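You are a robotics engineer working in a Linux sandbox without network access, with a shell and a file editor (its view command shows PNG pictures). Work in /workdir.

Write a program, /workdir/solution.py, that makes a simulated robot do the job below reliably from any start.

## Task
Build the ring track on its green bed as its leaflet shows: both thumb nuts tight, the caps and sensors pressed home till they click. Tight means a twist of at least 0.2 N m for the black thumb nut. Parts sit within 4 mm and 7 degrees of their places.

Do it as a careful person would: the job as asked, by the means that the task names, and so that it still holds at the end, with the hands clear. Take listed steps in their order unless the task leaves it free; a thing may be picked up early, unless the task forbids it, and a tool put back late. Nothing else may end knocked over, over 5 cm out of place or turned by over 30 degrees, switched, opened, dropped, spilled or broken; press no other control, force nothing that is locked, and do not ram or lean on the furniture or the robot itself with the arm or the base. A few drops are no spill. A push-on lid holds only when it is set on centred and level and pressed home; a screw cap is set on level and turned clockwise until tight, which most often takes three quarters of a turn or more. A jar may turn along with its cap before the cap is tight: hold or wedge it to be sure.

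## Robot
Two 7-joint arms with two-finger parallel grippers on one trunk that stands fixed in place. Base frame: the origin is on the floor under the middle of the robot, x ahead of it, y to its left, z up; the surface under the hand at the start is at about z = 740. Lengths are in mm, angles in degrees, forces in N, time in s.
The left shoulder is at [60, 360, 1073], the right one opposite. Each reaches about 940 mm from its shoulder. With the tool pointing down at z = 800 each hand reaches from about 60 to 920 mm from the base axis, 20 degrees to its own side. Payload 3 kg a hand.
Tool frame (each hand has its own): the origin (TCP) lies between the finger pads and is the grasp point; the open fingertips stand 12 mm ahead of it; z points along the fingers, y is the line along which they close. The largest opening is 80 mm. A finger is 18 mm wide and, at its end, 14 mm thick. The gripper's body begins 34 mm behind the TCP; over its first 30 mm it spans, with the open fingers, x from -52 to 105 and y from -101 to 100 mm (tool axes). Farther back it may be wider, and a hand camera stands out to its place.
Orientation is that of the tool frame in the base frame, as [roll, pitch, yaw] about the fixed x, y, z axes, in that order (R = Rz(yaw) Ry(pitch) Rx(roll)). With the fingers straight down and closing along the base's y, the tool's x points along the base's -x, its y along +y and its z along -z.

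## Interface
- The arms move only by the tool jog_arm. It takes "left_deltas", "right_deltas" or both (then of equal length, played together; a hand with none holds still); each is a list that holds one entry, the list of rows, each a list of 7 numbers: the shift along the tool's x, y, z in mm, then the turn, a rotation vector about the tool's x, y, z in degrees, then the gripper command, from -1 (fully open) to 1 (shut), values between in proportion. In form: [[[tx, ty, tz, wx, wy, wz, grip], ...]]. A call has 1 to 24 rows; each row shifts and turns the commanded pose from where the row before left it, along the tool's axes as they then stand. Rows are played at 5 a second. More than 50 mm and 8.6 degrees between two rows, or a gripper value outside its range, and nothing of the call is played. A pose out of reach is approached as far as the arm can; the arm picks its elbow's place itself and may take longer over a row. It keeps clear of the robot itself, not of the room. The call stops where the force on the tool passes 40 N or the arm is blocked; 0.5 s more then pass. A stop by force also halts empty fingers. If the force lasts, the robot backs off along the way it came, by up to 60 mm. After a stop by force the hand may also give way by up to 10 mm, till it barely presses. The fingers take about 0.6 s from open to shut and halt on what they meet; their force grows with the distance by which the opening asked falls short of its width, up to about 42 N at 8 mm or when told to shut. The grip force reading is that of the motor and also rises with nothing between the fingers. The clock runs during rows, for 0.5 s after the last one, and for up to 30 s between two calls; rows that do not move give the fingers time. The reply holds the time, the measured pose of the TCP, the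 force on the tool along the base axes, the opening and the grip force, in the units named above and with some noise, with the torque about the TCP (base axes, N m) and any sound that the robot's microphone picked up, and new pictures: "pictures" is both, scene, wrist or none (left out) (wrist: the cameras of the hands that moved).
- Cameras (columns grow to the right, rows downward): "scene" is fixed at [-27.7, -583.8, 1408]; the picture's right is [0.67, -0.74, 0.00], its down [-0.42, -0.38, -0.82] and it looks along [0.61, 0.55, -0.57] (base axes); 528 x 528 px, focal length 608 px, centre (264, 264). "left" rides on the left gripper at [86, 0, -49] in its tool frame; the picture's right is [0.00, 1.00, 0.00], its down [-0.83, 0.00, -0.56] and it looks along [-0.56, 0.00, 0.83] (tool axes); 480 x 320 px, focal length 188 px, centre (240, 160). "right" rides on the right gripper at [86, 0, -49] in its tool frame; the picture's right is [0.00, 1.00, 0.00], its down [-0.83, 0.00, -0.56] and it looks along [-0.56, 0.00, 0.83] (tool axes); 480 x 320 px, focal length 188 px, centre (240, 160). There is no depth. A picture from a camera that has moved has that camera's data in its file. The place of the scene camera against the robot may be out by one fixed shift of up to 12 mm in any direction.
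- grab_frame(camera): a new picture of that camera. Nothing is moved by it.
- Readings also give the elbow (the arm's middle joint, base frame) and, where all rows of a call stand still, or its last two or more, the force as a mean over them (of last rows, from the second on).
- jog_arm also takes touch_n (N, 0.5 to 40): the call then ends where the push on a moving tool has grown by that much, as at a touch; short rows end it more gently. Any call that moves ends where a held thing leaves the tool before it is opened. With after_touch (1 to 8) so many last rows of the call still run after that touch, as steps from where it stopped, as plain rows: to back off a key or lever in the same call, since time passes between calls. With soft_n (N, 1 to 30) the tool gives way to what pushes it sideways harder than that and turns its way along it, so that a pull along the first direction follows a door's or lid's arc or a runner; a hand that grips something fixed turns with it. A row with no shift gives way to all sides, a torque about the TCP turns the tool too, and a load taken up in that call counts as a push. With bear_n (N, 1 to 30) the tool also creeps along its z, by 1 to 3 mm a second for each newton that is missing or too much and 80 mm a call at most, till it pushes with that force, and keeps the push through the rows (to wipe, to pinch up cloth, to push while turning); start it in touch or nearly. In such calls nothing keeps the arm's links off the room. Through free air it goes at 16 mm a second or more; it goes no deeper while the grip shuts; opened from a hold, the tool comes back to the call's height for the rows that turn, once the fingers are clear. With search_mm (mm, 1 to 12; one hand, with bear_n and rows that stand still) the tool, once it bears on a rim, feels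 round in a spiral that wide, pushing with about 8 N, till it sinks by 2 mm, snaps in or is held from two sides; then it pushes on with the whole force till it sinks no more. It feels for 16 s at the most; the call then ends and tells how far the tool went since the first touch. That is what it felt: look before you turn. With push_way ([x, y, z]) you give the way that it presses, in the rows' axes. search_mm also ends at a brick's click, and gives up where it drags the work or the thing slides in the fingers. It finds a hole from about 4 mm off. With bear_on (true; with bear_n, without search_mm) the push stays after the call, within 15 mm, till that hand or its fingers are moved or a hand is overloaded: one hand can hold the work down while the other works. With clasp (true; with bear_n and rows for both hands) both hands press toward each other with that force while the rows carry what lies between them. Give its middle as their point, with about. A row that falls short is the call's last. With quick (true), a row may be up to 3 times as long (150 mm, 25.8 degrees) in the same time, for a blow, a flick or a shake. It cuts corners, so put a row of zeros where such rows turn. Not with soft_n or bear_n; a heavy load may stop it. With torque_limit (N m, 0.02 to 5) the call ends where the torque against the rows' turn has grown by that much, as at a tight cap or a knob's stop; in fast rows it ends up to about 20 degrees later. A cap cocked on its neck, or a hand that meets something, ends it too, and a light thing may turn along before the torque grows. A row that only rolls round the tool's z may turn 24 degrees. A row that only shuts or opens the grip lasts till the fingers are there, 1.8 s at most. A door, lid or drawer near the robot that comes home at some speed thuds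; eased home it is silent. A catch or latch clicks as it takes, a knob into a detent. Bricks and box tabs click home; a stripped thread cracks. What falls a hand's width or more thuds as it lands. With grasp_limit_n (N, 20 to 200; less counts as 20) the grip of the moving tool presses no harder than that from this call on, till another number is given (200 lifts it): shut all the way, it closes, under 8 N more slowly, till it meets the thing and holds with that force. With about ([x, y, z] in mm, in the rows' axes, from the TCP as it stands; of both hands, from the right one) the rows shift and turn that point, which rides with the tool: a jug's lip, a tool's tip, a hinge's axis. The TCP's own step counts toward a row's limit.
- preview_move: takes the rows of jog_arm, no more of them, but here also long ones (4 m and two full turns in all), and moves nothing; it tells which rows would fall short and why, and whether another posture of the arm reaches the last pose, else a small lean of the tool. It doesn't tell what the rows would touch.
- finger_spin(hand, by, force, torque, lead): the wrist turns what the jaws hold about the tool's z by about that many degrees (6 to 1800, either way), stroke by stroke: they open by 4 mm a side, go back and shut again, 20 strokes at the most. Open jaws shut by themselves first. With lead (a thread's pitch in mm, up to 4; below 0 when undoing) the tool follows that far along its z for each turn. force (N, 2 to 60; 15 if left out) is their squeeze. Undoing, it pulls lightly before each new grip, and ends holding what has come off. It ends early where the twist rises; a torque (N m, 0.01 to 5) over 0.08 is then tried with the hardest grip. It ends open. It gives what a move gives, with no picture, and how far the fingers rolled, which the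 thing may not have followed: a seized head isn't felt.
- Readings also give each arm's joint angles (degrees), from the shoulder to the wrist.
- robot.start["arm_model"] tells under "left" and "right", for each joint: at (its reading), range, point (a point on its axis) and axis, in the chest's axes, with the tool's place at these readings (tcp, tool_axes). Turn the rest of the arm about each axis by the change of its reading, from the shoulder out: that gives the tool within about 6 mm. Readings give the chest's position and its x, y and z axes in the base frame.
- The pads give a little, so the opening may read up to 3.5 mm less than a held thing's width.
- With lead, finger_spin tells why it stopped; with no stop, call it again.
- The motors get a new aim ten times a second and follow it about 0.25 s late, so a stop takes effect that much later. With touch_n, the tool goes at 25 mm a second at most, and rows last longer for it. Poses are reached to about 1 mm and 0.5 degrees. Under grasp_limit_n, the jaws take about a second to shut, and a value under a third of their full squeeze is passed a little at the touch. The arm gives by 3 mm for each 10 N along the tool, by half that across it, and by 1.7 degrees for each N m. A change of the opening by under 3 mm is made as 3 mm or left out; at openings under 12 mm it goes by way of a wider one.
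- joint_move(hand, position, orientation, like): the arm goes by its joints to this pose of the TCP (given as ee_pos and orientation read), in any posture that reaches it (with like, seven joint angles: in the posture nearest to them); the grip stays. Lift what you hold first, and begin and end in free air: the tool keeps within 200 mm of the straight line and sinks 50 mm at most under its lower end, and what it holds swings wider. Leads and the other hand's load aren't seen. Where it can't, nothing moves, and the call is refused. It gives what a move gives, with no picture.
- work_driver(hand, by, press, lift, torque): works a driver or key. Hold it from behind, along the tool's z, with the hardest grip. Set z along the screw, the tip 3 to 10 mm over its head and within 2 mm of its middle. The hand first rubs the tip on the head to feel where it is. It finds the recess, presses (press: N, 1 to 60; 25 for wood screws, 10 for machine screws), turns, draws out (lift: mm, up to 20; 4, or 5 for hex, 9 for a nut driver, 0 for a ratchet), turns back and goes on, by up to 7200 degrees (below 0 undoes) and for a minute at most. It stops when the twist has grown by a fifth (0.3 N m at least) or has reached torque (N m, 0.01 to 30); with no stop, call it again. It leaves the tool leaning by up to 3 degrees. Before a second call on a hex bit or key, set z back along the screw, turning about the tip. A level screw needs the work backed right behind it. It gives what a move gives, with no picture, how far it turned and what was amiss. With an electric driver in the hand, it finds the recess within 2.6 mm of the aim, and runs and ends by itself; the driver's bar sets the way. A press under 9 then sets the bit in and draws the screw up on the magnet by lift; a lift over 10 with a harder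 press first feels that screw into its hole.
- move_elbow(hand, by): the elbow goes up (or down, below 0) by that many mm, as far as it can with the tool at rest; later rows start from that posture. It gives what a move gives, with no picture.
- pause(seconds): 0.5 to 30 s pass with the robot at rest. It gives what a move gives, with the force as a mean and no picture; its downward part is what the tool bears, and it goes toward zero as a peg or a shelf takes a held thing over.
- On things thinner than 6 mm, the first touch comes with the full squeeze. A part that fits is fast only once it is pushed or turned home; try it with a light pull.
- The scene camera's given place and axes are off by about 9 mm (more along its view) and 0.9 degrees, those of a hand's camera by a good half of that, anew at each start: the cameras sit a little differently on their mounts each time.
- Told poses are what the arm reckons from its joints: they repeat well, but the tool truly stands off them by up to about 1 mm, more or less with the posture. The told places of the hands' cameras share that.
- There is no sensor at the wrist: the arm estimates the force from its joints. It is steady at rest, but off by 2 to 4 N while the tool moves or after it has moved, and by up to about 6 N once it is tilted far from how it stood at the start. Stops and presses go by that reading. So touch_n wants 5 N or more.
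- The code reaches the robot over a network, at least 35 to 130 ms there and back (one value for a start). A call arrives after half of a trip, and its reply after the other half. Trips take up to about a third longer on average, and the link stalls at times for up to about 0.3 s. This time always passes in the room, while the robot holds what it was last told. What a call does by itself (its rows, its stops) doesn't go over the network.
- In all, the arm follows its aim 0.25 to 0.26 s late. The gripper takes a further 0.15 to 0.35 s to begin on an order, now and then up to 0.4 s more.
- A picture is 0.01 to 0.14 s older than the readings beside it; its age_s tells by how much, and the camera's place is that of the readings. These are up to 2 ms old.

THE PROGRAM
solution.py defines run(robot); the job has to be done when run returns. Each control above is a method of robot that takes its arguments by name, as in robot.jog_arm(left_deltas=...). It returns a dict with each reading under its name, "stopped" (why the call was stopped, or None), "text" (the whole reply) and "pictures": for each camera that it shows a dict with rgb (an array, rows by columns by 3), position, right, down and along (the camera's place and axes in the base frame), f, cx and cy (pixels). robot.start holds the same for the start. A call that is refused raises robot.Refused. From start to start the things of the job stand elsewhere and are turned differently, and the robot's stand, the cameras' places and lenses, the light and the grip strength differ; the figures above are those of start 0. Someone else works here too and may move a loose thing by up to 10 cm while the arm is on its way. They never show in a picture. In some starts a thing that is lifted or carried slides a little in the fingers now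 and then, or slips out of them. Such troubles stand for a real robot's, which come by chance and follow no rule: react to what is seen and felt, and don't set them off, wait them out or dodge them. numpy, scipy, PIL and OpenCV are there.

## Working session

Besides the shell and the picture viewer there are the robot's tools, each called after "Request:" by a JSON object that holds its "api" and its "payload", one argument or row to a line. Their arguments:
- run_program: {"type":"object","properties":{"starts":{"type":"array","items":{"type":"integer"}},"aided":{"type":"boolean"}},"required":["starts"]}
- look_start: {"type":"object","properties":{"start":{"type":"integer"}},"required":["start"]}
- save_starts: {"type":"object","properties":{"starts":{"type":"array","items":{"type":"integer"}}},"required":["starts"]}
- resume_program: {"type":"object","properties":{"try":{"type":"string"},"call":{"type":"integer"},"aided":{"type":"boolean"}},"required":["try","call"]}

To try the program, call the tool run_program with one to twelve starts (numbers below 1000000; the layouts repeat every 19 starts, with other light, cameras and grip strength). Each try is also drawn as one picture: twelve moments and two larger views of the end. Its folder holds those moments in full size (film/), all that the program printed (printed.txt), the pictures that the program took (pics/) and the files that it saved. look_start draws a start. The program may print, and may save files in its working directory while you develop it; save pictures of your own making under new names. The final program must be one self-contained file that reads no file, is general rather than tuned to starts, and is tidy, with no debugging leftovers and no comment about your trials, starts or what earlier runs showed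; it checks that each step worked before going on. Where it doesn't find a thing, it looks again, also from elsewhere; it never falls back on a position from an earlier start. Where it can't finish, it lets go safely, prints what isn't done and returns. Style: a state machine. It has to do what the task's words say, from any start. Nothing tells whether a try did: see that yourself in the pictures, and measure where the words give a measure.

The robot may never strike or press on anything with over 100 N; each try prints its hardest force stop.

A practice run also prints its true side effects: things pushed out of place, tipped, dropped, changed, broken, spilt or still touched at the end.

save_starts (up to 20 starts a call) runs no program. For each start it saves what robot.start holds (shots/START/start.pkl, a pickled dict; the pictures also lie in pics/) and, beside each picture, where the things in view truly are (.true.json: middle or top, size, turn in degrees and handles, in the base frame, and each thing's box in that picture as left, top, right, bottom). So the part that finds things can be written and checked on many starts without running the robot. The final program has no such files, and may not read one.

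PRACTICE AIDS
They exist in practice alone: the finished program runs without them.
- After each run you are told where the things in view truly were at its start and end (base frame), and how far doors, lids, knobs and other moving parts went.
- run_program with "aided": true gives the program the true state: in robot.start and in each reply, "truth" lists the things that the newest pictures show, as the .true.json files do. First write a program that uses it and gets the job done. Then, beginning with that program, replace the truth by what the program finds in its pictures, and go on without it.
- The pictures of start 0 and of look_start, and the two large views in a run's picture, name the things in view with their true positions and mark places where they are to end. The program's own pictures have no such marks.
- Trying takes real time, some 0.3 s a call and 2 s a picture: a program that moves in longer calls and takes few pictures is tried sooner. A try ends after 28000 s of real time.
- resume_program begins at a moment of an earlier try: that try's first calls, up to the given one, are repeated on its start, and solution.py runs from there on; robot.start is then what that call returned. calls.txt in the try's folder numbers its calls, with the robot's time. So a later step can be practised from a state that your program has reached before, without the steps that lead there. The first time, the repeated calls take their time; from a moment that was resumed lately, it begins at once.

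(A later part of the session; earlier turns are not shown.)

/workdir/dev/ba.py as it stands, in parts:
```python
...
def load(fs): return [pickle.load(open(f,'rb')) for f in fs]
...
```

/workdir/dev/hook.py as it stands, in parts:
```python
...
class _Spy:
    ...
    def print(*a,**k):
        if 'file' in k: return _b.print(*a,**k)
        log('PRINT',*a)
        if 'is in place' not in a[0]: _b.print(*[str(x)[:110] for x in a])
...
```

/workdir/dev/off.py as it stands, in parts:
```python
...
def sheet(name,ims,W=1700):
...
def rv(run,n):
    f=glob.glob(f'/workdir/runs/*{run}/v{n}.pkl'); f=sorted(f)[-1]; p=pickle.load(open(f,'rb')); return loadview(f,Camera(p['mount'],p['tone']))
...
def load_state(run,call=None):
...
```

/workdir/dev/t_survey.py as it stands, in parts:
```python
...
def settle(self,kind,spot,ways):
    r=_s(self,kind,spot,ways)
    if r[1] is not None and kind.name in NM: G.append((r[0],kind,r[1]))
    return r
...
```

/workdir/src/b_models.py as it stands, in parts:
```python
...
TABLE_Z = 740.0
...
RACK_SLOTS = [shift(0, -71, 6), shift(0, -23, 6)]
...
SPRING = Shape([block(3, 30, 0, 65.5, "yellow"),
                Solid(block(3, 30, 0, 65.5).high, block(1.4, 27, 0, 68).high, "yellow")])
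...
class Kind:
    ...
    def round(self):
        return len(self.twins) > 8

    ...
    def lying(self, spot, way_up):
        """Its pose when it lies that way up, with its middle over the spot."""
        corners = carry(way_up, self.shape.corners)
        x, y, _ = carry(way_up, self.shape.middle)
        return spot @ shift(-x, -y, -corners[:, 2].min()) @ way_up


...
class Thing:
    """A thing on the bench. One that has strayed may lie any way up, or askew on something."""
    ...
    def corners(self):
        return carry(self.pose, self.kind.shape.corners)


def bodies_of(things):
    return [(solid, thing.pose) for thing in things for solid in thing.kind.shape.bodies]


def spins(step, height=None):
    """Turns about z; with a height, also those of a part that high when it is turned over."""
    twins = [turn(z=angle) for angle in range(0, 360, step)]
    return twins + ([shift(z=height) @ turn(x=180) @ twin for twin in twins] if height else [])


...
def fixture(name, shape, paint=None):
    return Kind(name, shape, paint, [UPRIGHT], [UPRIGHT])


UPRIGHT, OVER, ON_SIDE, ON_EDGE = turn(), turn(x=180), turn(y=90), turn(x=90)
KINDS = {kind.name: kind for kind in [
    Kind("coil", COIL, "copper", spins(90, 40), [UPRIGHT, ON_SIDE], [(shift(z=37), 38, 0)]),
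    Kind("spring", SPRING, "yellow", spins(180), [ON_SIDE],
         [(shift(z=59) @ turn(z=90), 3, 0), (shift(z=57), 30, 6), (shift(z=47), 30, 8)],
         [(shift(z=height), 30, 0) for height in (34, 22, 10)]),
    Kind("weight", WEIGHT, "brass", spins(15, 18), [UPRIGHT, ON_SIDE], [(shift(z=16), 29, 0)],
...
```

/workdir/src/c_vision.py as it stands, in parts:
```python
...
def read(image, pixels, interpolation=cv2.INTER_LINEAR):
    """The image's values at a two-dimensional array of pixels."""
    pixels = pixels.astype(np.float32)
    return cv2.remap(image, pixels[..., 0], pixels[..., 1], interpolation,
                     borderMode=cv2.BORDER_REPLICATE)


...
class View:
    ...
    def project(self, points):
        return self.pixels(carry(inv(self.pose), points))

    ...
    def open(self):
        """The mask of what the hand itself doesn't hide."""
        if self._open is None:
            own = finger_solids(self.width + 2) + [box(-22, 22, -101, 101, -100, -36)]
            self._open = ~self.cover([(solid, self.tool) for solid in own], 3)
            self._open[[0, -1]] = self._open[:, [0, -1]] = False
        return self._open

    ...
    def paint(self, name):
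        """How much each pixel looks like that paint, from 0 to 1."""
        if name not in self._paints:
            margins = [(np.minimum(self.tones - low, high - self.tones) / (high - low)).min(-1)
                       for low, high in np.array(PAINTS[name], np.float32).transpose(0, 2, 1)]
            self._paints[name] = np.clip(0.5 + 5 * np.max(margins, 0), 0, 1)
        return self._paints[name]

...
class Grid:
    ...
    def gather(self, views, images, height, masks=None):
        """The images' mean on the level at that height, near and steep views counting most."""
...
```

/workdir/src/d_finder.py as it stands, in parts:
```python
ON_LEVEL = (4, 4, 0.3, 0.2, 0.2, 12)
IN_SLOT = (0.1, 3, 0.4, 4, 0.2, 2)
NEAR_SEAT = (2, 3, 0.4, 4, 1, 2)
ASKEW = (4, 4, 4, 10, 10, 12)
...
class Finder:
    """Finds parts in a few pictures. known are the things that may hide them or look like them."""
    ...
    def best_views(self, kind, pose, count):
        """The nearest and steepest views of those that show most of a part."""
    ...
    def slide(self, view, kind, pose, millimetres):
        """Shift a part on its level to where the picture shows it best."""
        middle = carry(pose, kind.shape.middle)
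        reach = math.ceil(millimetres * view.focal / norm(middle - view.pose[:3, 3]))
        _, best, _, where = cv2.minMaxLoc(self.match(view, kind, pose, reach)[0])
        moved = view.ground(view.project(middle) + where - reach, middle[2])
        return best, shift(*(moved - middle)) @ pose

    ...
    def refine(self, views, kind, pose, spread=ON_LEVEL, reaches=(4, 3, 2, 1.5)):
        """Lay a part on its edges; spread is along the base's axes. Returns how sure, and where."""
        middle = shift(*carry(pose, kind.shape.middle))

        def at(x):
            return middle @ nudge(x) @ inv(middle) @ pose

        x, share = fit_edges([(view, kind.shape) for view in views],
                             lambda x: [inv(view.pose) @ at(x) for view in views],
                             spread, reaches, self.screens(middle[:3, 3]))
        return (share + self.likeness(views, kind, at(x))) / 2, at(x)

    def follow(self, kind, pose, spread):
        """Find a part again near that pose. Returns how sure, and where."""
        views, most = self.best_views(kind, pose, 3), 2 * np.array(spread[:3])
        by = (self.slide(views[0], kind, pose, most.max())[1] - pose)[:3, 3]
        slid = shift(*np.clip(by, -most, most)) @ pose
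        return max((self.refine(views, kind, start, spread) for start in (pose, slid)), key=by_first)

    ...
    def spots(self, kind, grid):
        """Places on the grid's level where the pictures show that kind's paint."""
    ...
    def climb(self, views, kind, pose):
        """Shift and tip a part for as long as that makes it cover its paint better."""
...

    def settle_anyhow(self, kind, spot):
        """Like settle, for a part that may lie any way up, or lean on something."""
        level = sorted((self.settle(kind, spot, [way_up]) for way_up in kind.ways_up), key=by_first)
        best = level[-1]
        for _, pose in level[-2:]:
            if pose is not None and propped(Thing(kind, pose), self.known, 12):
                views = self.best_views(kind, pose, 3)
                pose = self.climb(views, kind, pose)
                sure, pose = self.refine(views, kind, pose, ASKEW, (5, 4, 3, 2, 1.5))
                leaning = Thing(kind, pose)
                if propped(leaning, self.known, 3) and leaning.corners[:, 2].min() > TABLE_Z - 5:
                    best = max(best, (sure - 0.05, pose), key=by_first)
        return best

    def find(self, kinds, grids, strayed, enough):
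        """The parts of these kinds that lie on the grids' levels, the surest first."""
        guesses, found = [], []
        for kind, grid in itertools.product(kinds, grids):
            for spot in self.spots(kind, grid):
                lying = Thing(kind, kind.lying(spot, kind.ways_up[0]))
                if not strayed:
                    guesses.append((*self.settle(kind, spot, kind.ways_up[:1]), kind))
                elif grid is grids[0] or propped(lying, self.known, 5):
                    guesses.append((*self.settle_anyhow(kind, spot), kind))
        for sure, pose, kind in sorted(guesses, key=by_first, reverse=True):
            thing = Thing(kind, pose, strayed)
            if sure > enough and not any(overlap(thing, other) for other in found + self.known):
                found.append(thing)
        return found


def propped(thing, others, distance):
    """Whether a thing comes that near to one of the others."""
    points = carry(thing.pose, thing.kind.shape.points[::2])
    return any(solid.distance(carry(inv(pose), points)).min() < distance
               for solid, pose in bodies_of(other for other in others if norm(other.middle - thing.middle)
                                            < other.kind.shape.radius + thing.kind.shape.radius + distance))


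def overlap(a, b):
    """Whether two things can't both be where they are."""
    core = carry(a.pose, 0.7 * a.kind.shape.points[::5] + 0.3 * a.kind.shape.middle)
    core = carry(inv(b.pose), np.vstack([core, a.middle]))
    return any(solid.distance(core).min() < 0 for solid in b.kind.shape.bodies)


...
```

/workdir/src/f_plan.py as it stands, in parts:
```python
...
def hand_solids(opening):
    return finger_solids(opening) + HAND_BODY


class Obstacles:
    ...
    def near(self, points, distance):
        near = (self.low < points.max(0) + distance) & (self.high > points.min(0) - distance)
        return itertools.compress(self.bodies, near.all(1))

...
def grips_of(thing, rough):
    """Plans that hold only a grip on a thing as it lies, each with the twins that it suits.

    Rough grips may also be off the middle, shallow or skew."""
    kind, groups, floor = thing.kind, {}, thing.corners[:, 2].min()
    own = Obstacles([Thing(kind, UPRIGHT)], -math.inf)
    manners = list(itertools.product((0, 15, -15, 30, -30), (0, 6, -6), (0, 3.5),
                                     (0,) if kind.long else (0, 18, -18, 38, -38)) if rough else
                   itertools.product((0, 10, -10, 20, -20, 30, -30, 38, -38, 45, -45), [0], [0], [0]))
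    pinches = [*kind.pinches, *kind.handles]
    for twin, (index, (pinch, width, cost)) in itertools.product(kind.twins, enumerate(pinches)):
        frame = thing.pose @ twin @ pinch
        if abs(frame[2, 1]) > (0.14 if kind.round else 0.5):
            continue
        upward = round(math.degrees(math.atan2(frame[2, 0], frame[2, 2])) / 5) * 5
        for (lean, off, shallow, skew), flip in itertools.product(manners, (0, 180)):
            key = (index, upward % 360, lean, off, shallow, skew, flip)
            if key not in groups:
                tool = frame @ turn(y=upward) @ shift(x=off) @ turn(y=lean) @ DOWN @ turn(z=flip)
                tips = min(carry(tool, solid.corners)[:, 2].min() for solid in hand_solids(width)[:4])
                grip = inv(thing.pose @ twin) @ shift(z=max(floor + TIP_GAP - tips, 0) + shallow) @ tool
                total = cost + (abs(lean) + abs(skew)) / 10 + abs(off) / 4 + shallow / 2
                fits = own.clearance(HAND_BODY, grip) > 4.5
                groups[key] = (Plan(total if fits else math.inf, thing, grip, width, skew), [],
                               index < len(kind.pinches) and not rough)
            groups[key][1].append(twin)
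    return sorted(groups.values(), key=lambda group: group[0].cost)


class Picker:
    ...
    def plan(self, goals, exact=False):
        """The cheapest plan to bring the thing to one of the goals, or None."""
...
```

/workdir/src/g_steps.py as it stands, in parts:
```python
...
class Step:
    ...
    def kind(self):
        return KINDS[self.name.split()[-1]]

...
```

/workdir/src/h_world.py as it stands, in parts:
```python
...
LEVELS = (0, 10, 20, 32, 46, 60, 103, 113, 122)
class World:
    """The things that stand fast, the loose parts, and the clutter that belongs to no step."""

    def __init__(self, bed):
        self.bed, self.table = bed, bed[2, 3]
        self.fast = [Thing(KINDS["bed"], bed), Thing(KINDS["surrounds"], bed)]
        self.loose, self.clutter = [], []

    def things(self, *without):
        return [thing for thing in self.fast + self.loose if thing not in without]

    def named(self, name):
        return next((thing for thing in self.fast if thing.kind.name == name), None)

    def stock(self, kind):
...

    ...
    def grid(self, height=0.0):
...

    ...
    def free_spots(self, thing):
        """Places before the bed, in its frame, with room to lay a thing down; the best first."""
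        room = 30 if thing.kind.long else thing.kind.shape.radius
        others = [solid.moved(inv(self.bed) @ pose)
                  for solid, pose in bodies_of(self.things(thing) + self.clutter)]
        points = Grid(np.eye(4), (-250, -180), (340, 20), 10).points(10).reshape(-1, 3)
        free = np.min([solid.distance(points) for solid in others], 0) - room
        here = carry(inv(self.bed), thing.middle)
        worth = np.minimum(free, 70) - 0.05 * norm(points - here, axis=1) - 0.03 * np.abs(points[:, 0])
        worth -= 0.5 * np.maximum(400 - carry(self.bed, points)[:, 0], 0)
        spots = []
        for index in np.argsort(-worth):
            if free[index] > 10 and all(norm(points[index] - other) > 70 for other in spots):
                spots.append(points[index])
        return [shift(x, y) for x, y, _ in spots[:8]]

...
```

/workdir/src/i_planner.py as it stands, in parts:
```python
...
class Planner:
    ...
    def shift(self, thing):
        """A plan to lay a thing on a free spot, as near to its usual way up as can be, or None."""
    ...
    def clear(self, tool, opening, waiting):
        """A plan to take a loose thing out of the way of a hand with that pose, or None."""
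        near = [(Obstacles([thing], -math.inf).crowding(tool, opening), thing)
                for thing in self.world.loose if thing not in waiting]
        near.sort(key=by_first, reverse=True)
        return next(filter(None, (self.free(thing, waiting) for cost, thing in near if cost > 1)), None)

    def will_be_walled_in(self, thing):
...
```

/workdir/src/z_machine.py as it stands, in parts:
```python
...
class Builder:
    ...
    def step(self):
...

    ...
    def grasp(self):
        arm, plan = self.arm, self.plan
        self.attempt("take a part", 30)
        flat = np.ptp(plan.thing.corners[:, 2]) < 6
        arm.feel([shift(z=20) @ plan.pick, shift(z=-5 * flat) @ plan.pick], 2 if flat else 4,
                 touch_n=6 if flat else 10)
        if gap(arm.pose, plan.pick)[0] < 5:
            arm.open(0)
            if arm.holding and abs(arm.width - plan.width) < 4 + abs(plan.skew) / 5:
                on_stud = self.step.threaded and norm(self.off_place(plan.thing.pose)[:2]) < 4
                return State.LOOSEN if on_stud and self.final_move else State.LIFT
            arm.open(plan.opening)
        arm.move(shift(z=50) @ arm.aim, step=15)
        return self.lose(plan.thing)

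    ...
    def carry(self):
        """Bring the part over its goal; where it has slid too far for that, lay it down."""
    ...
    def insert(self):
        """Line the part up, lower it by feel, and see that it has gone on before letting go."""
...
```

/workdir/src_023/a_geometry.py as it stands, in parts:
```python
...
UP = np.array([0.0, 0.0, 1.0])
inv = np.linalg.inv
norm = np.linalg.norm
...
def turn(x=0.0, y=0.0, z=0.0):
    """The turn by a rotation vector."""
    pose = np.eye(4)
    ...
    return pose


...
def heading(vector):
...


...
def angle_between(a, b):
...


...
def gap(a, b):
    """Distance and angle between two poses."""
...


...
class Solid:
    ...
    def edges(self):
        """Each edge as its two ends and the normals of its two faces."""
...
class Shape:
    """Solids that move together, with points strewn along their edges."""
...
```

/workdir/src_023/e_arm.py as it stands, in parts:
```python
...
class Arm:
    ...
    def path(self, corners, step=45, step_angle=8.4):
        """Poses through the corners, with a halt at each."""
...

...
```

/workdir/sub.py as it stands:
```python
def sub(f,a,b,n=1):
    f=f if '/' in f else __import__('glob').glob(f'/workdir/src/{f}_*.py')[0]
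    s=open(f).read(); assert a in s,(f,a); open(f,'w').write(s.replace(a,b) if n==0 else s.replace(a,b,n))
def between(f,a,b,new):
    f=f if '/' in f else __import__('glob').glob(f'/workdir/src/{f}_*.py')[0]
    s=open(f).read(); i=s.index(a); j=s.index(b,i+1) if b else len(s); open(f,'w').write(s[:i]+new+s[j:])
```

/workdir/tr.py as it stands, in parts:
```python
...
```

```bash
cd /workdir && sed -n '385,408p' runs/030_start147/log.txt | cut -c1-220; grep -A4 "STATE grasp right spring" runs/030_start147/log.txt | grep "#" | cut -c1-130 | sed -n '20,50p'
```

```text
follow spring -0.12 [ 7.3  3.7  1.4 -0.  -1.4  0.3]
follow spring -0.14 [-5.5 -6.   0.  -0.1  0.3 -0.2]
follow spring -0.12 [-7.3 -2.6  0.   0.   1.9 -0.1]
found spring[89. 77.  1.] tilt90 missing [] clutter 4s
STATE choose right spring call 215
plan spring [89. 77.  1.] ASIDE to [ 30.6 -83. ] right cost 31.3 leans 15 15 [17.5 -0.  28. ]  10s
STATE approach right spring call 217
   #218 jog r t400 [ 815.6 -102.4  835. ] F [ 1.4  0.  -1. ] w 57.0
   #219 jog r t401 [ 816.5 -102.   835.3] F [ 0.5 -0.8 -1.7] w 57.0
   #220 jog r t402 [ 816.4 -102.   835.1] F [ 0.5 -0.8 -1.6] w 57.0
   #221 jog r t403 [ 816.4 -102.   835.1] F [ 0.5 -0.7 -1.6] w 57.0
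   view 74
follow spring 0.79 [ 0.  -0.1 -0.3  1.  -0.  -0. ]
   #222 jog r t404 [ 816.3 -103.6  789.8] F [ 1.  -1.1 -0.5] w 57.0
   #223 jog r t405 [ 816.2 -103.5  789.8] F [ 0.  -0.7 -0.4] w 57.0
   view 75
follow spring 0.82 [ 0.2 -0.1  0.8 -0.2 -0.  -0. ]
STATE grasp right spring call 223
   #224 jog r t411 [ 817.  -102.9  754.2] F [ 2.3 -0.4 -1. ] w 57.0 touch_n=6
   #225 jog r t412 [ 816.7 -103.2  804.2] F [ 0.5  0.8 -2.7] w 57.0
STATE search right spring call 225
   #226 jog r t418 [741.4 -39.4 920.7] F [ 0.5 -0.1 -1.7] w 80.0
   #227 jog r t419 [741.4 -39.4 921.2] F [ 0.  -0.4 -0.3] w 80.0
   #228 jog r t420 [741.4 -39.4 921.1] F [ 0.  -0.4 -0.3] w 80.0
   #310 jog r t626 [ 816.7 -102.8  804.2] F [ 0.8 -0.4 -1. ] w 57.0
   #311 jog r t631 [741.4 -38.3 920.7] F [ 1.4  0.1 -0.4] w 80.0
   #326 jog r t666 [ 818.3 -101.5  754.4] F [1.4 0.  0.2] w 57.0 touch_n=6
   #327 jog r t667 [ 818.2 -101.6  804.8] F [1.5 0.8 1.2] w 57.0
   #328 jog r t673 [743.2 -38.2 920.6] F [ 0.4  1.1 -0.9] w 80.0
   #343 jog r t707 [ 816.9 -102.4  754.3] F [ 0.8 -0.7 -0.3] w 57.0 touch_n=6
   #344 jog r t709 [ 817.1 -102.8  804.6] F [ 1.6 -1.6  0. ] w 57.0
   #345 jog r t715 [741.2 -39.5 920.7] F [ 2.4 -0.6 -0.4] w 80.0
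   #367 jog r t769 [ 815.2 -104.   754.3] F [ 1.   0.2 -1.1] w 57.0 touch_n=6 stopped in row 20 (right hand): TOUCH
   #368 jog r t771 [ 816.4 -104.1  757.4] F [ 1.9 -1.9  4.3] w 0.0
   #369 jog r t773 [ 816.3 -104.2  757.5] F [ 0.5 -1.4 -2. ] w 57.0
   #370 jog r t774 [ 815.  -103.4  804.3] F [ 0.5  1.1 -2.1] w 57.0
   #392 jog r t831 [819.4 -97.1 754.5] F [2.6 0.4 0.4] w 50.0 touch_n=6 stopped in row 21 (right hand): TOUCH
   #393 jog r t832 [820.2 -97.  757.5] F [ 1.6 -2.4  2.9] w 0.0
   #394 jog r t834 [820.  -97.  757.6] F [ 1.  -0.7 -2.1] w 49.8
   #395 jog r t836 [820.  -97.4 804.4] F [ 1.5 -0.1 -2.9] w 49.8
   #410 jog r t871 [819.4 -84.2 754.5] F [0.2 0.8 0.2] w 56.8 touch_n=6
   #411 jog r t873 [819.  -84.2 804.2] F [ 0.7  0.9 -2.2] w 56.8
   #412 jog r t878 [741.9 -26.5 916.1] F [ 1.   0.5 -0.3] w 79.8
   #427 jog r t912 [819.8 -83.3 754.3] F [0.9 0.5 0.2] w 56.8 touch_n=6
   #428 jog r t914 [819.6 -83.5 804.7] F [-1.5  0.  -1.5] w 56.8
   #429 jog r t919 [743.6 -27.  916.5] F [ 0.   0.9 -1.1] w 79.8
   #444 jog r t955 [819.1 -83.7 754.3] F [-0.3 -0.4 -2.6] w 56.8 touch_n=6
   #445 jog r t956 [818.9 -84.2 804.6] F [-0.5 -0.5 -1.4] w 56.8
   #446 jog r t962 [742.2 -26.8 915.6] F [ 1.5 -0.5 -1.9] w 79.8
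   #461 jog r t997 [819.1 -83.2 754.3] F [0.6 0.  0.1] w 56.8 touch_n=6
   #462 jog r t999 [819.3 -83.7 804.4] F [ 1.1  0.2 -1.5] w 56.8
   #463 jog r t1004 [743.  -26.8 915.3] F [-0.3 -0.2 -2. ] w 79.8
   #478 jog r t1039 [818.9 -83.3 754.5] F [-0.4  1.  -2.1] w 56.8 touch_n=6
   #479 jog r t1040 [819.5 -83.8 804.6] F [-0.4  0.5  0.5] w 56.8
   #480 jog r t1046 [742.8 -26.8 916.2] F [0.8 1.  0.3] w 79.8
```

```bash
cd /workdir && cat > /tmp/a.py <<'E'
exec(open('/workdir/dev/off.py').read())
rec=pickle.load(open('runs/030_start146/rec.pkl','rb'))
ims=[]
for n in (59,60,61):
    v=rv('030_start146',n); T=[r[2] for r in rec if r[0]==str(n)][-1]
    px=v.project(carry(T,SPRING.corners)); a=np.maximum(px.min(0)-10,0).astype(int); b=(px.max(0)+10).astype(int)
    ims.append(cv2.resize(v.rgb[a[1]:b[1],a[0]:b[0],::-1],None,fx=4,fy=4,interpolation=cv2.INTER_CUBIC))
rec=pickle.load(open('runs/030_start147/rec.pkl','rb'))
for n in (75,):
    v=rv('030_start147',n); T=[r[2] for r in rec if r[0]==str(n)][-1]
    px=v.project(carry(T,SPRING.corners)); a=np.maximum(px.min(0)-10,0).astype(int); b=(px.max(0)+10).astype(int)
    ims.append(cv2.resize(v.rgb[a[1]:b[1],a[0]:b[0],::-1],None,fx=4,fy=4,interpolation=cv2.INTER_CUBIC))
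sheet('a',ims)
E
python /tmp/a.py
```

```text
(no output)
```

View /workdir/v/a.png

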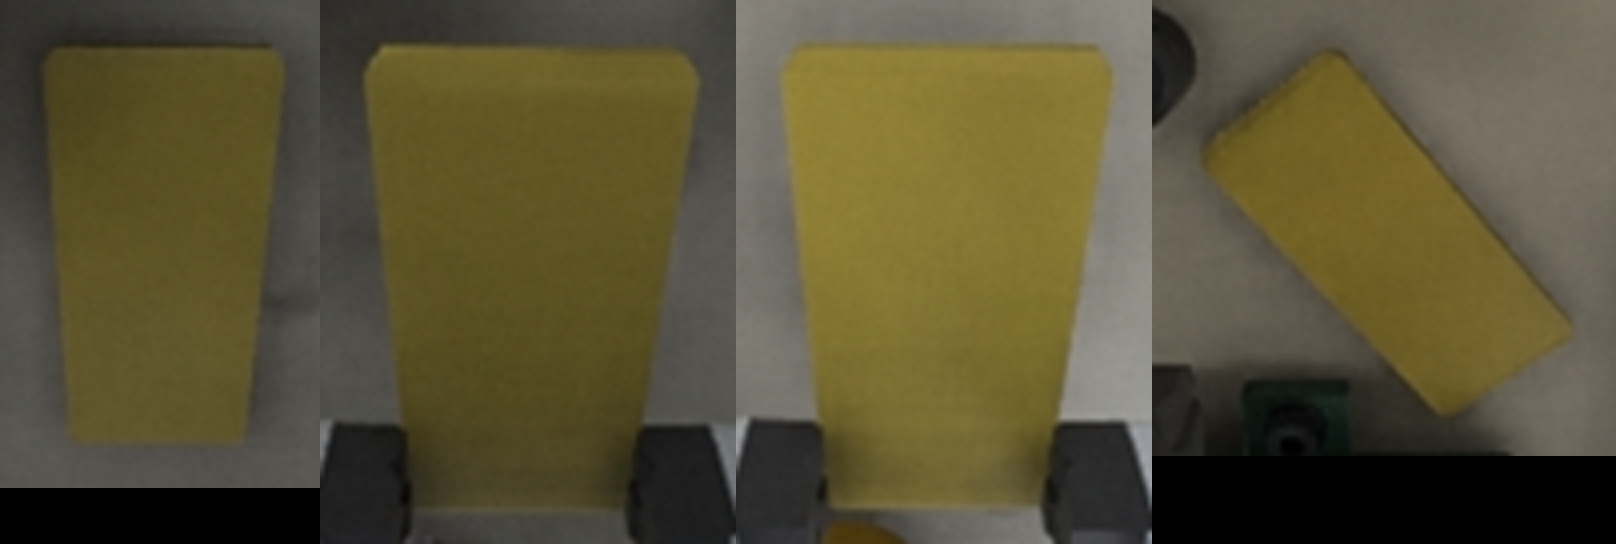

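```bash
cd /workdir && cat > /tmp/e.py <<'E'
import sys; sys.path.insert(0,'/workdir')
from sub import *
sub('h','''    """The things that stand fast, the loose parts, and the clutter that belongs to no step."""
''','''    """The things that stand fast, the loose parts, the clutter that belongs to no step, and the
    room that is kept for a hand."""
''')
sub('h',"self.loose, self.clutter = [], []","self.loose, self.clutter, self.kept = [], [], []")
sub('h',"bodies_of(self.things(thing) + self.clutter)]","bodies_of(self.things(thing) + self.clutter + self.kept)]")
sub('i','''        near.sort(key=by_first, reverse=True)
''','''        near.sort(key=by_first, reverse=True)
        self.world.kept = self.world.kept[-3:] + [Thing(fixture("hand", Shape(hand_solids(opening))), tool)]
''')
sub('b','''        return carry(self.pose, self.kind.shape.corners)

''','''        return carry(self.pose, self.kind.shape.corners)

    @property
    def flat(self):
        return np.ptp(self.corners[:, 2]) < 6

''')
sub('f','''[0], [0], [0]))
''','''[0], [0], [0]))
    manners = [(lean, off, shallow, skew) for lean, off, shallow, skew in manners
               if not (thing.flat and (shallow or lean and skew))]
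''')
sub('z','''        flat = np.ptp(plan.thing.corners[:, 2]) < 6
''','''        flat = plan.thing.flat
''')
sub('z',"if gap(arm.pose, plan.pick)[0] < 5:","if gap(arm.pose, plan.pick)[0] < 5 + 2 * flat:")
sub('b',"[(shift(z=height), 30, 0) for height in (34, 22, 10)]),","""[(shift(z=height) @ turn(z=yaw), width, 0) for height in (34, 22, 10)
          for yaw, width in ((0, 30), (90, 3))] + [(shift(z=34) @ turn(x=90), 68, 3)]),""")
E
python /tmp/e.py && ./bd resume=030_start146:186 until=right_spring; grep -n "" runs/030_start146/calls.txt | sed -n '184,190p' | cut -c1-150
```

```text
2196 lines
184:184 289.8 s jog_arm
185:185 291.2 s jog_arm
186:186 291.9 s jog_arm
187:187 296.8 s preview_move
188:188 296.8 s preview_move
189:189 298.4 s jog_arm
190:190 299.3 s jog_arm
```

Request:
{"api": "resume_program", "payload": {
  "try": "030_start146",
  "call": 186,
  "aided": true
}}

```text
start 146: the program ran to its end; ended at 364 s after 47 calls; force stops 0; side effects: none; picture: runs/032_start146/film.png
truly, at the start (base frame, mm): leaf spring middle [574.0, -86.0, 780.0], turned -90.0 degrees; leaf spring middle [622.0, -90.0, 780.0], turned -90.0 degrees; magnet coil middle [480.0, -122.0, 760.0], turned -123.0 degrees; balance weight middle [528.0, 99.0, 749.0], turned -98.0 degrees; balance weight middle [534.0, 25.0, 749.0], turned 128.0 degrees; track carrier middle [545.0, 212.0, 768.0], turned 151.0 degrees; ring chute middle [616.0, 333.0, 750.0], turned -12.0 degrees; cover rail middle [610.0, 415.0, 744.0], turned 1.0 degrees; end stop middle [714.0, 0.0, 747.0], turned 7.0 degrees; weight cap middle [638.0, -262.0, 746.0], turned 126.0 degrees; weight cap middle [760.0, -49.0, 746.0], turned 79.0 degrees; black thumb nut middle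 [591.0, -162.0, 749.0], turned 164.0 degrees; black thumb nut middle [645.0, -144.0, 749.0], turned -137.0 degrees; ring sensor middle [736.0, 238.0, 748.0], turned 116.0 degrees; ring sensor middle [776.0, -138.0, 748.0], turned 40.0 degrees; bending roller middle [509.0, -327.0, 747.0], turned -90.0 degrees
truly, at the end (base frame, mm): leaf spring middle [644.0, 143.0, 797.0], turned -90.0 degrees; leaf spring middle [644.0, 37.0, 797.0], turned 90.0 degrees; magnet coil middle [644.0, 90.0, 780.0], turned 180.0 degrees; balance weight middle [528.0, 99.0, 749.0], turned -98.0 degrees; balance weight middle [464.0, 151.0, 749.0], turned 126.0 degrees; track carrier middle [545.0, 212.0, 768.0], turned 151.0 degrees; ring chute middle [616.0, 333.0, 750.0], turned -12.0 degrees; cover rail middle [610.0, 415.0, 744.0], turned 1.0 degrees; end stop middle [465.0, -229.0, 747.0], turned 30.0 degrees; weight cap middle [638.0, -262.0, 746.0], turned 126.0 degrees; weight cap middle [760.0, -49.0, 746.0], turned 79.0 degrees; black thumb nut middle [591.0, -162.0, 749.0], turned 164.0 degrees; black thumb nut middle [645.0, -144.0, 749.0], turned -137.0 degrees; ring sensor middle [736.0, 238.0, 748.0], turned 116.0 degrees; ring sensor middle [776.0, -138.0, 748.0], turned 40.0 degrees; ring track leaflet middle [906.0, 90.0, 873.0], turned -90.0 degrees
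```

```bash
cd /workdir && awk '/plan spring/,0' runs/032_start146/log.txt | cut -c1-200 | grep -v "view "; cat dev/rec.py
```

```text
plan spring [ 149. -179.    1.] final left cost 26.4 leans 45 33 [-15.2   0.   57. ]  0s
STATE approach right spring call 213
   #214 jog l t331 [475.4 -40.6 831.5] F [0.2 2.  0. ] w 43.9
   #215 jog l t332 [475.7 -40.4 831.8] F [ 0.5  1.7 -0.1] w 43.9
   #216 jog l t333 [475.7 -40.4 831.7] F [ 0.5  1.8 -0.1] w 43.9
follow spring 0.78 [ 0.   0.1  1.5 -0.3  0.   0. ]
   #217 jog l t334 [477.1 -38.6 787.7] F [0.5 1.4 0.9] w 43.9
   #218 jog l t335 [477.  -38.8 787.9] F [0.6 1.4 1.1] w 43.9
follow spring 0.80 [ 0.1  0.2  0.2  0.3 -0.   0. ]
STATE grasp right spring call 218
   #219 jog l t340 [477.3 -38.5 754.9] F [ 0.  -0.2  0.8] w 43.9 touch_n=6 stopped in row 21 (left hand): TOUCH
   #220 jog l t341 [477.3 -38.4 754.9] F [ 0.2 -0.1  0.7] w 28.9
STATE lift right spring call 220
   #221 jog l t343 [477.  -38.2 790.1] F [ 0.7  1.3 -1.9] w 28.9
STATE carry right spring call 221
   #222 jog l t344 [477.  -38.2 790. ] F [ 0.8  1.4 -2. ] w 28.9
inhand 0.80 [ 0.   0.1  0.4 -0.2  1.3  0.2] true [ 8.  0. 28.] tilt 90 err [-2. -0. -1.]
   #223 jog l t349 [616.2  25.7 867.1] F [-0.5  1.5 -1. ] w 28.9
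   #224 jog l t350 [644.4  37.6 866.2] F [ 1.1  0.1 -1.5] w 28.9
STATE insert right spring call 224
   #225 jog l t351 [644.3  37.5 866.2] F [ 1.1  0.2 -1.5] w 28.9
inhand 0.62 [ 0.4 -0.1  0.1 -0.   0.7  0.1] true [ 8. -0. 27.] tilt 10 err [-1.  0. -0.]
   #226 jog l t352 [644.3  40.6 854.5] F [ 0.3  1.8 -0.1] w 28.9
   #227 jog l t353 [644.3  40.4 854.5] F [ 0.5  1.8 -0.2] w 28.9
inhand 0.65 [ 0.1 -0.1 -0.1 -0.1  0.3  0.1] true [ 8. -0. 27.] tilt 10 err [-0.  0. -0.]
base bed 0.37 [ 0.3 -0.3  0.   0.  -0.   0.1]
seat [644.3  46.9 823.6] shift [0. 0. 0.]
   #228 jog l t358 [644.2  46.6 824.4] F [0.4 0.7 0.8] w 28.9 touch_n=6 stopped in row 19 (left hand): TOUCH
   #229 jog l t359 [644.2  46.6 824.4] F [0.5 0.7 0.8] w 28.9
inhand 0.03 [-0.  0.  0.  0.  0. -0.] true [ 9. -0. 27.] tilt 10 err [-2.  0. -0.]
   #230 jog l t360 [644.2  46.6 824.4] F [0.6 1.4 0.6] w 37.7
   #231 jog l t362 [644.   38.8 863.2] F [ 0.8  0.6 -1.6] w 37.7
STATE check right spring call 231
   #232 jog l t362 [644.   38.8 863.1] F [ 0.9  0.6 -1.5] w 37.7
   #233 jog l t363 [644.4  38.5 888.7] F [0.7 0.9 0.7] w 59.8
   #234 jog l t364 [644.4  38.6 888.5] F [0.6 1.  0.8] w 59.8
refine spring 0.70 [ 0.7  0.1 -0.4  0.1  0.  -0. ]
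PRINT The right spring is in place.
import sys
exec(open('/workdir/dev/off.py').read())
run=sys.argv[1]; a,b=int(sys.argv[2]),int(sys.argv[3]); sc=float(sys.argv[4]) if len(sys.argv)>4 else 3
d=sorted(glob.glob(f'runs/*{run}'))[-1]; R=pickle.load(open(d+'/rec.pkl','rb')); ims=[]
for n in range(a,b+1):
    it={k:(KINDS[k].shape,T) for m,k,T in R if m==str(n)}
    try: v=rv(d.split('/')[-1],n)
    except IndexError: break
    ims.append(draw(v,list(it.values()),sc,crop=bool(it) and len(sys.argv)<6,pad=12))
sheet('rec',ims)
```

```bash
cd /workdir && cat > /tmp/e.py <<'E'
import sys; sys.path.insert(0,'/workdir')
from sub import *
sub('b','spins(180), [ON_SIDE],','spins(180), [ON_SIDE, ON_EDGE, UPRIGHT],')
sub('d','''IN_SLOT = (0.1, 3, 0.4, 4, 0.2, 2)
NEAR_SEAT = (2, 3, 0.4, 4, 1, 2)''','''EDGE_ON = (3, 0.1, 0.4, 0.2, 4, 2)
NEAR_SEAT = (3, 2, 0.4, 1, 4, 2)''')
sub('d','''ON_LEVEL = (4,''','''# How far a part's pose may be out: shifts and turns along level axes that head the way it does.
ON_LEVEL = (4,''')
sub('d','''        """Lay a part on its edges; spread is along the base's axes. Returns how sure, and where."""
        middle = shift(*carry(pose, kind.shape.middle))
''','''        """Lay a part on its edges. Returns how sure, and where."""
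        middle = shift(*carry(pose, kind.shape.middle)) @ turn(z=heading(pose[:3, 0]))
''')
sub('d','''        by = (self.slide(views[0], kind, pose, most.max())[1] - pose)[:3, 3]
        slid = shift(*np.clip(by, -most, most)) @ pose
''','''        axes = turn(z=heading(pose[:3, 0]))[:3, :3]
        by = (self.slide(views[0], kind, pose, most.max())[1] - pose)[:3, 3] @ axes
        slid = shift(*axes @ np.clip(by, -most, most)) @ pose
''')
between('d','    def settle_anyhow','    def find(','''    def lean(self, kind, pose):
        """The likeliest pose of a part that leans on something near that one, after how sure that is."""
        views = self.best_views(kind, pose, 3)
        sure, pose = self.refine(views, kind, self.climb(views, kind, pose), ASKEW, (5, 4, 3, 2, 1.5))
        leaning = Thing(kind, pose)
        stands = propped(leaning, self.known, 3) and leaning.corners[:, 2].min() > TABLE_Z - 5
        return sure - 0.05 if stands else -1.0, pose

    def settle_anyhow(self, kind, spot):
        """Like settle, for a part that may lie any way up, or lean on something."""
        level = sorted((self.settle(kind, spot, [way_up]) for way_up in kind.ways_up), key=by_first)
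        askew = [self.lean(kind, pose) for _, pose in level[-2:]
                 if pose is not None and propped(Thing(kind, pose), self.known, 12)]
        return max(level[-1:] + askew, key=by_first)

''')
E
python /tmp/e.py; cat > dev/t_search.py <<'E'
# t_search.py kind run... : replay the recorded searches for that kind, against truth
import sys
exec(open('/workdir/dev/off.py').read())
NM={'weight':'balance weight','nut':'black thumb nut','rail':'cover rail','stop':'end stop','coil':'magnet coil','chute':'ring chute','carrier':'track carrier','cap':'weight cap','spring':'leaf spring','sensor':'ring sensor'}
def searches(run):
    cur=None
    for l in open(f'runs/{run}/log.txt'):
        if l.startswith('STATE'):
            if cur and cur[1]: yield cur
            cur=(int(l.split()[-1]),[]) if l.startswith('STATE search') else None
        elif cur and l.startswith('   view'): cur[1].append(int(l.split()[1]))
def report(w,t,V):
    T=[x for v in V for x in v.truth or [] if x['name']==NM[t.kind.name]]
    x=min(T,key=lambda x:norm(x['centre']-t.middle),default=None)
    return f"{t.kind.name}{carry(inv(w.bed),t.middle).round()} tilt {angle_between(t.pose[:3,2],UP):.0f} nz {abs(t.pose[2,0]):.2f} {'S' if t.strayed else ''}"+(f" err {norm(x['centre']-t.middle):.1f} true tilt {x.get('tilt')}" if x else ' NO TRUTH')
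E
cat > /tmp/a.py <<'E'
exec(open('/workdir/dev/t_search.py').read())
k=KINDS['spring']
for run,mx in (('030_start145',9),('030_start146',3),('030_start147',8),('030_start148',30)):
  last=None
  for call,ns in list(searches(run))[:mx]:
    w,arms,steps,pl=load_state(run,call); V=[rv(run,n) for n in ns]
    need=sum(s.kind is k and not s.done for s in steps)
    if len(w.stock(k))>=need: continue
    T=sorted({(*carry(inv(w.bed),x['centre']).round().tolist(),x.get('tilt') or 0) for v in V for x in v.truth if x['name']=='leaf spring'})
    if (T,len(w.stock(k)))==last: continue
    last=(T,len(w.stock(k)))
    print(run,call,'true',T,'known',[carry(inv(w.bed),t.middle).round() for t in w.stock(k)])
    for slot in RACK_SLOTS:
        place=w.named('rack').pose@slot
        if any(gap(place,o.pose)[0]<15 for o in w.stock(k)): continue
        f=Finder(V,w.things()); s,p=f.follow(k,place,NEAR_SEAT); s2,p2=f.lean(k,p)
        print(f'    slot {s:.2f}',report(w,Thing(k,p),V),f'| lean {s2:.2f}',report(w,Thing(k,p2),V))
    f=Finder(V,w.things()); G=[]; t=time.time()
    for h in LEVELS:
        for spot in f.spots(k,w.grid(h)):
            if h==0 or propped(Thing(k,k.lying(spot,k.ways_up[0])),f.known,5): G.append(f.settle_anyhow(k,spot))
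    for s,p in sorted(G,key=by_first)[::-1][:3]:
        if p is not None: print(f'    any {s:.2f}',report(w,Thing(k,p),V),'overlap',[o.kind.name for o in w.things() if overlap(Thing(k,p),o)])
    print('    ',len(G),round(time.time()-t))
E
python /tmp/a.py
```

```text
030_start145 89 true [(176.0, -70.0, 39.0, 3), (180.0, -23.0, 39.0, 6)] known [array([177., -70.,  40.])]
    slot 0.47 spring[179. -22.  40.] tilt 2 nz 0.04  err 1.6 true tilt 6 | lean 0.73 spring[181. -23.  40.] tilt 6 nz 0.10  err 1.4 true tilt 6
    any 0.73 spring[181. -23.  41.] tilt 6 nz 0.11  err 1.8 true tilt 6 overlap ['rack']
    any 0.73 spring[181. -23.  41.] tilt 6 nz 0.11  err 1.9 true tilt 6 overlap ['rack']
    any 0.72 spring[181. -23.  41.] tilt 6 nz 0.11  err 1.9 true tilt 6 overlap ['rack']
     16 5
030_start145 133 true [(-53.0, 0.0, 56.0, 12), (176.0, -62.0, 45.0, 18)] known []
    slot 0.48 spring[177. -70.  40.] tilt 0 nz 0.01  err 9.9 true tilt 18 | lean 0.73 spring[177. -62.  45.] tilt 18 nz 0.06  err 0.8 true tilt 18
    slot 0.19 spring[182. -25.  40.] tilt 3 nz 0.04  err 37.2 true tilt 18 | lean -1.00 spring[186. -23.  24.] tilt 27 nz 0.09  err 45.1 true tilt 18
    any 0.74 spring[177. -62.  45.] tilt 18 nz 0.05  err 0.8 true tilt 18 overlap ['rack']
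    any 0.73 spring[177. -62.  45.] tilt 18 nz 0.06  err 0.8 true tilt 18 overlap ['rack']
    any 0.71 spring[177. -62.  47.] tilt 19 nz 0.06  err 2.3 true tilt 18 overlap []
     21 9
030_start146 111 true [(180.0, -70.0, 39.0, 6), (180.0, -22.0, 39.0, 3)] known [array([181., -22.,  40.])]
    slot 0.40 spring[179. -70.  40.] tilt 2 nz 0.03  err 1.7 true tilt 6 | lean 0.64 spring[181. -71.  42.] tilt 6 nz 0.11  err 2.7 true tilt 6
    any 0.63 spring[181. -71.  42.] tilt 6 nz 0.11  err 2.9 true tilt 6 overlap ['rack']
    any 0.59 spring[ 355. -183.   15.] tilt 90 nz 0.00  err 209.5 true tilt 6 overlap []
    any 0.47 spring[184. -71.  44.] tilt 0 nz 0.00  err 6.3 true tilt 6 overlap ['rack']
     15 6
030_start146 157 true [(-53.0, -0.0, 56.0, 12), (107.0, 80.0, 1.0, 90)] known []
    slot -0.24 spring[172. -72.  40.] tilt 1 nz 0.01  err 169.7 true tilt 90 | lean 0.29 spring[171. -71.  32.] tilt 36 nz 0.58  err 166.0 true tilt 90
    slot 0.02 spring[173. -24.  40.] tilt 2 nz 0.03  err 128.9 true tilt 90 | lean -1.00 spring[163. -21.  23.] tilt 24 nz 0.26  err 116.9 true tilt 90
    any 0.79 spring[108.  79.   1.] tilt 90 nz 1.00  err 1.2 true tilt 90 overlap []
    any 0.79 spring[108.  79.   1.] tilt 90 nz 1.00  err 1.3 true tilt 90 overlap []
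    any 0.50 spring[106.  75.  11.] tilt 90 nz 1.00  err 11.4 true tilt 90 overlap []
     17 4
030_start147 153 true [(176.0, -70.0, 39.0, 3), (176.0, -23.0, 39.0, 6)] known [array([177., -70.,  40.])]
    slot 0.43 spring[178. -25.  40.] tilt 2 nz 0.04  err 2.8 true tilt 6 | lean 0.74 spring[176. -22.  40.] tilt 5 nz 0.08  err 0.7 true tilt 6
    any 0.75 spring[176. -22.  39.] tilt 5 nz 0.09  err 0.6 true tilt 6 overlap ['rack']
    any 0.74 spring[176. -22.  39.] tilt 5 nz 0.08  err 0.7 true tilt 6 overlap ['rack']
    any 0.74 spring[176. -22.  39.] tilt 5 nz 0.08  err 0.7 true tilt 6 overlap ['rack']
     18 7
030_start147 209 true [(-53.0, 0.0, 56.0, 12), (89.0, 76.0, 1.0, 90)] known []
    slot -0.14 spring[174. -78.  40.] tilt 0 nz 0.01  err 180.0 true tilt 90 | lean -1.00 spring[175. -68.  22.] tilt 33 nz 0.53  err 169.7 true tilt 90
    slot -0.12 spring[173. -27.  40.] tilt 2 nz 0.03  err 138.1 true tilt 90 | lean -1.00 spring[177. -19.  12.] tilt 28 nz 0.40  err 129.9 true tilt 90
    any 0.83 spring[89. 77.  1.] tilt 90 nz 1.00  err 0.9 true tilt 90 overlap []
    any 0.79 spring[90. 75.  1.] tilt 90 nz 1.00  err 1.2 true tilt 90 overlap []
    any 0.76 spring[89. 78. -0.] tilt 87 nz 1.00  err 2.5 true tilt 90 overlap []
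     14 6
030_start148 89 true [(176.0, -41.0, 38.0, 69), (181.0, -71.0, 39.0, 6)] known [array([176., -71.,  40.])]
    slot 0.36 spring[179. -27.  40.] tilt 2 nz 0.03  err 15.3 true tilt 69 | lean 0.40 spring[179. -34.  37.] tilt 7 nz 0.07  err 8.1 true tilt 69
    any 0.73 spring[ 355. -155.   13.] tilt 90 nz 0.03  err 194.9 true tilt 6 overlap []
    any 0.71 spring[ 356. -153.   13.] tilt 88 nz 0.03  err 194.2 true tilt 6 overlap []
    any 0.49 spring[171. -34.  12.] tilt 90 nz 1.00  err 28.2 true tilt 69 overlap ['rack', 'spring']
     22 10
030_start148 165 true [(175.0, -40.0, 37.0, 75), (181.0, -71.0, 39.0, 6)] known [array([ 354., -154.,   19.])]
    slot 0.52 spring[185. -72.  40.] tilt 1 nz 0.01  err 3.4 true tilt 6 | lean 0.64 spring[181. -72.  42.] tilt 7 nz 0.11  err 2.8 true tilt 6
    slot 0.26 spring[179. -24.  40.] tilt 1 nz 0.02  err 17.0 true tilt 75 | lean -1.00 spring[176. -24.  28.] tilt 9 nz 0.07  err 19.0 true tilt 75
    any 0.58 spring[ 355. -203.   15.] tilt 89 nz 0.01  err 219.2 true tilt 6 overlap ['spring']
    any 0.57 spring[ 354. -205.   15.] tilt 88 nz 0.01  err 220.0 true tilt 6 overlap ['spring']
    any 0.57 spring[ 355. -195.   14.] tilt 93 nz 0.01  err 215.2 true tilt 6 overlap ['spring']
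     23 10
030_start148 180 true [(175.0, -40.0, 37.0, 76), (181.0, -71.0, 39.0, 6)] known [array([ 354., -154.,   19.])]
    slot 0.48 spring[184. -72.  40.] tilt 1 nz 0.01  err 3.2 true tilt 6 | lean 0.44 spring[185. -68.  29.] tilt 29 nz 0.48  err 11.4 true tilt 6
    slot 0.27 spring[178. -24.  40.] tilt 2 nz 0.03  err 17.1 true tilt 76 | lean -1.00 spring[177. -18.  21.] tilt 19 nz 0.18  err 28.4 true tilt 76
    any 0.59 spring[ 354. -208.   15.] tilt 90 nz 0.00  err 222.0 true tilt 6 overlap ['spring']
    any 0.57 spring[172. -33.  24.] tilt 91 nz 0.34  err 15.3 true tilt 76 overlap ['rack']
    any 0.57 spring[ 339. -221.   45.] tilt 85 nz 0.10  err 217.8 true tilt 6 overlap []
     25 11
030_start148 217 true [(174.0, -40.0, 37.0, 76), (181.0, -71.0, 39.0, 6)] known [array([ 354., -154.,   19.])]
    slot 0.62 spring[181. -72.  40.] tilt 6 nz 0.10  err 1.0 true tilt 6 | lean 0.61 spring[181. -72.  42.] tilt 6 nz 0.11  err 2.8 true tilt 6
    slot 0.24 spring[179. -25.  40.] tilt 1 nz 0.02  err 16.8 true tilt 76 | lean -1.00 spring[176. -25.  28.] tilt 8 nz 0.11  err 18.1 true tilt 76
    any 0.61 spring[174. -39.  37.] tilt 97 nz 0.25  err 1.3 true tilt 76 overlap []
    any 0.57 spring[172. -36.  29.] tilt 90 nz 0.33  err 9.1 true tilt 76 overlap ['rack']
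    any 0.57 spring[ 349. -174.   13.] tilt 90 nz 0.42  err 197.8 true tilt 6 overlap ['spring']
     28 11
030_start148 267 true [(-52.0, 0.0, 56.0, 12), (174.0, -39.0, 36.0, 80)] known []
    slot 0.35 spring[182. -67.  40.] tilt 1 nz 0.02  err 29.4 true tilt 80 | lean 0.44 spring[182. -62.  43.] tilt 17 nz 0.29  err 24.6 true tilt 80
    slot 0.20 spring[184. -29.  40.] tilt 3 nz 0.05  err 15.2 true tilt 80 | lean 0.30 spring[185. -41.  44.] tilt 47 nz 0.30  err 13.9 true tilt 80
    any 0.77 spring[174. -39.  36.] tilt 100 nz 0.36  err 0.5 true tilt 80 overlap []
    any 0.77 spring[174. -39.  36.] tilt 100 nz 0.34  err 0.3 true tilt 80 overlap []
    any 0.76 spring[174. -39.  36.] tilt 100 nz 0.33  err 0.6 true tilt 80 overlap []
     22 8
030_start148 306 true [(-52.0, 0.0, 56.0, 12), (170.0, -39.0, 35.0, 84)] known []
    slot 0.35 spring[179. -72.  40.] tilt 0 nz 0.01  err 34.1 true tilt 84 | lean -1.00 spring[170. -54.  16.] tilt 19 nz 0.30  err 23.6 true tilt 84
    slot 0.16 spring[180. -27.  40.] tilt 2 nz 0.04  err 16.7 true tilt 84 | lean -1.00 spring[174. -26.  26.] tilt 31 nz 0.28  err 17.1 true tilt 84
    any 0.77 spring[170. -40.  35.] tilt 95 nz 0.55  err 0.5 true tilt 84 overlap []
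    any 0.77 spring[170. -40.  35.] tilt 95 nz 0.55  err 0.5 true tilt 84 overlap []
    any 0.74 spring[170. -43.  35.] tilt 87 nz 0.56  err 3.5 true tilt 84 overlap []
     19 8
```

```bash
cd /workdir && cat dev/t_survey.py | head -40; cat > /tmp/a.py <<'E'
exec(open('/workdir/dev/t_search.py').read())
ims=[]
for run in sorted(os.path.basename(d) for d in glob.glob('runs/026*')+glob.glob('runs/030*')):
    w,arms,steps,pl=load_state(run,60)
    ns=[];on=False
    for l in open(f'runs/{run}/log.txt'):
        if l.startswith('STATE'): on=l.startswith('STATE survey')
        elif on and l.startswith('   view'): ns.append(int(l.split()[1]))
    V=[rv(run,n) for n in ns]; g=w.grid()
    m=g.gather(V,[v.paint('yellow') for v in V],0)
    t=ndimage.binary_opening(m>0.4,np.ones((30,1)))
    print(run,(g.x[t].min(),g.x[t].max(),g.y[t].min(),g.y[t].max()) if t.any() else None)
    if len(ims)<6:
        rgb=np.dstack([g.gather(V,[v.soft[...,c] for v in V],0) for c in (2,1,0)])
        ims.append(cv2.resize(rgb.astype(np.uint8)[::-1],None,fx=2,fy=2))
sheet('a',ims)
E
python /tmp/a.py
```

```text
# scores of true and false candidates in the survey views of aided runs
exec(open('/workdir/dev/off.py').read())
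NM={'weight':'balance weight','nut':'black thumb nut','rail':'cover rail','stop':'end stop','coil':'magnet coil','chute':'ring chute','carrier':'track carrier','cap':'weight cap','spring':'leaf spring','sensor':'ring sensor','roller':'bending roller'}
_s=Finder.settle; G=[]
def settle(self,kind,spot,ways):
    r=_s(self,kind,spot,ways)
    if r[1] is not None and kind.name in NM: G.append((r[0],kind,r[1]))
    return r
Finder.settle=settle
for d in sorted(sum((glob.glob(f'runs/{a}*') for a in sys.argv[1:]),[])):
    run=d.split('/')[-1]; w0,arms,steps,pl=load_state(run,60); V=[rv(run,n) for n in range(13,23)]; G.clear()
    T={tuple(t['centre']):t['name'] for v in V for t in v.truth}
    w=World(w0.bed); w.find_fixtures(V); w.find_parts(V,collections.Counter(s.kind.name for s in steps),False,.45)
    good={};bad=[]
    for s,k,P in G:
        m=carry(P,k.shape.middle); c=min(T,key=lambda c:norm(c-m))
        if T[c]==NM[k.name] and norm(c-m)<5: good[c]=max(good.get(c,(0,)),(round(s,2),k.name))
        else: bad.append((round(s,2),k.name,T[c] if norm(c-m)<25 else tuple(carry(inv(w.bed),m).round()[:2])))
    miss=[(n,c) for c,n in T.items() if n in NM.values() and n not in('leaf spring','bending roller') and c not in good]
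    print(run[-8:],'low',*sorted(good.values())[:3],'false',*sorted([b for b in bad if b[2] not in NM.values()],key=by_first)[-2:],'miss',*miss,flush=True)
026_start132 (np.int64(355), np.int64(370), np.int64(-213), np.int64(297))
026_start136 (np.int64(355), np.int64(370), np.int64(-213), np.int64(297))
026_start137 (np.int64(355), np.int64(370), np.int64(-213), np.int64(297))
026_start138 (np.int64(355), np.int64(370), np.int64(-213), np.int64(297))
026_start139 (np.int64(355), np.int64(370), np.int64(-213), np.int64(297))
026_start140 (np.int64(355), np.int64(370), np.int64(-213), np.int64(297))
026_start141 (np.int64(355), np.int64(370), np.int64(-213), np.int64(297))
026_start142 (np.int64(355), np.int64(373), np.int64(-213), np.int64(297))
026_start143 (np.int64(355), np.int64(370), np.int64(-213), np.int64(297))
026_start144 (np.int64(355), np.int64(370), np.int64(-213), np.int64(297))
030_start145 (np.int64(355), np.int64(370), np.int64(-213), np.int64(297))
030_start146 (np.int64(355), np.int64(370), np.int64(-213), np.int64(297))
030_start147 (np.int64(355), np.int64(370), np.int64(-213), np.int64(297))
030_start148 (np.int64(355), np.int64(373), np.int64(-213), np.int64(297))
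```

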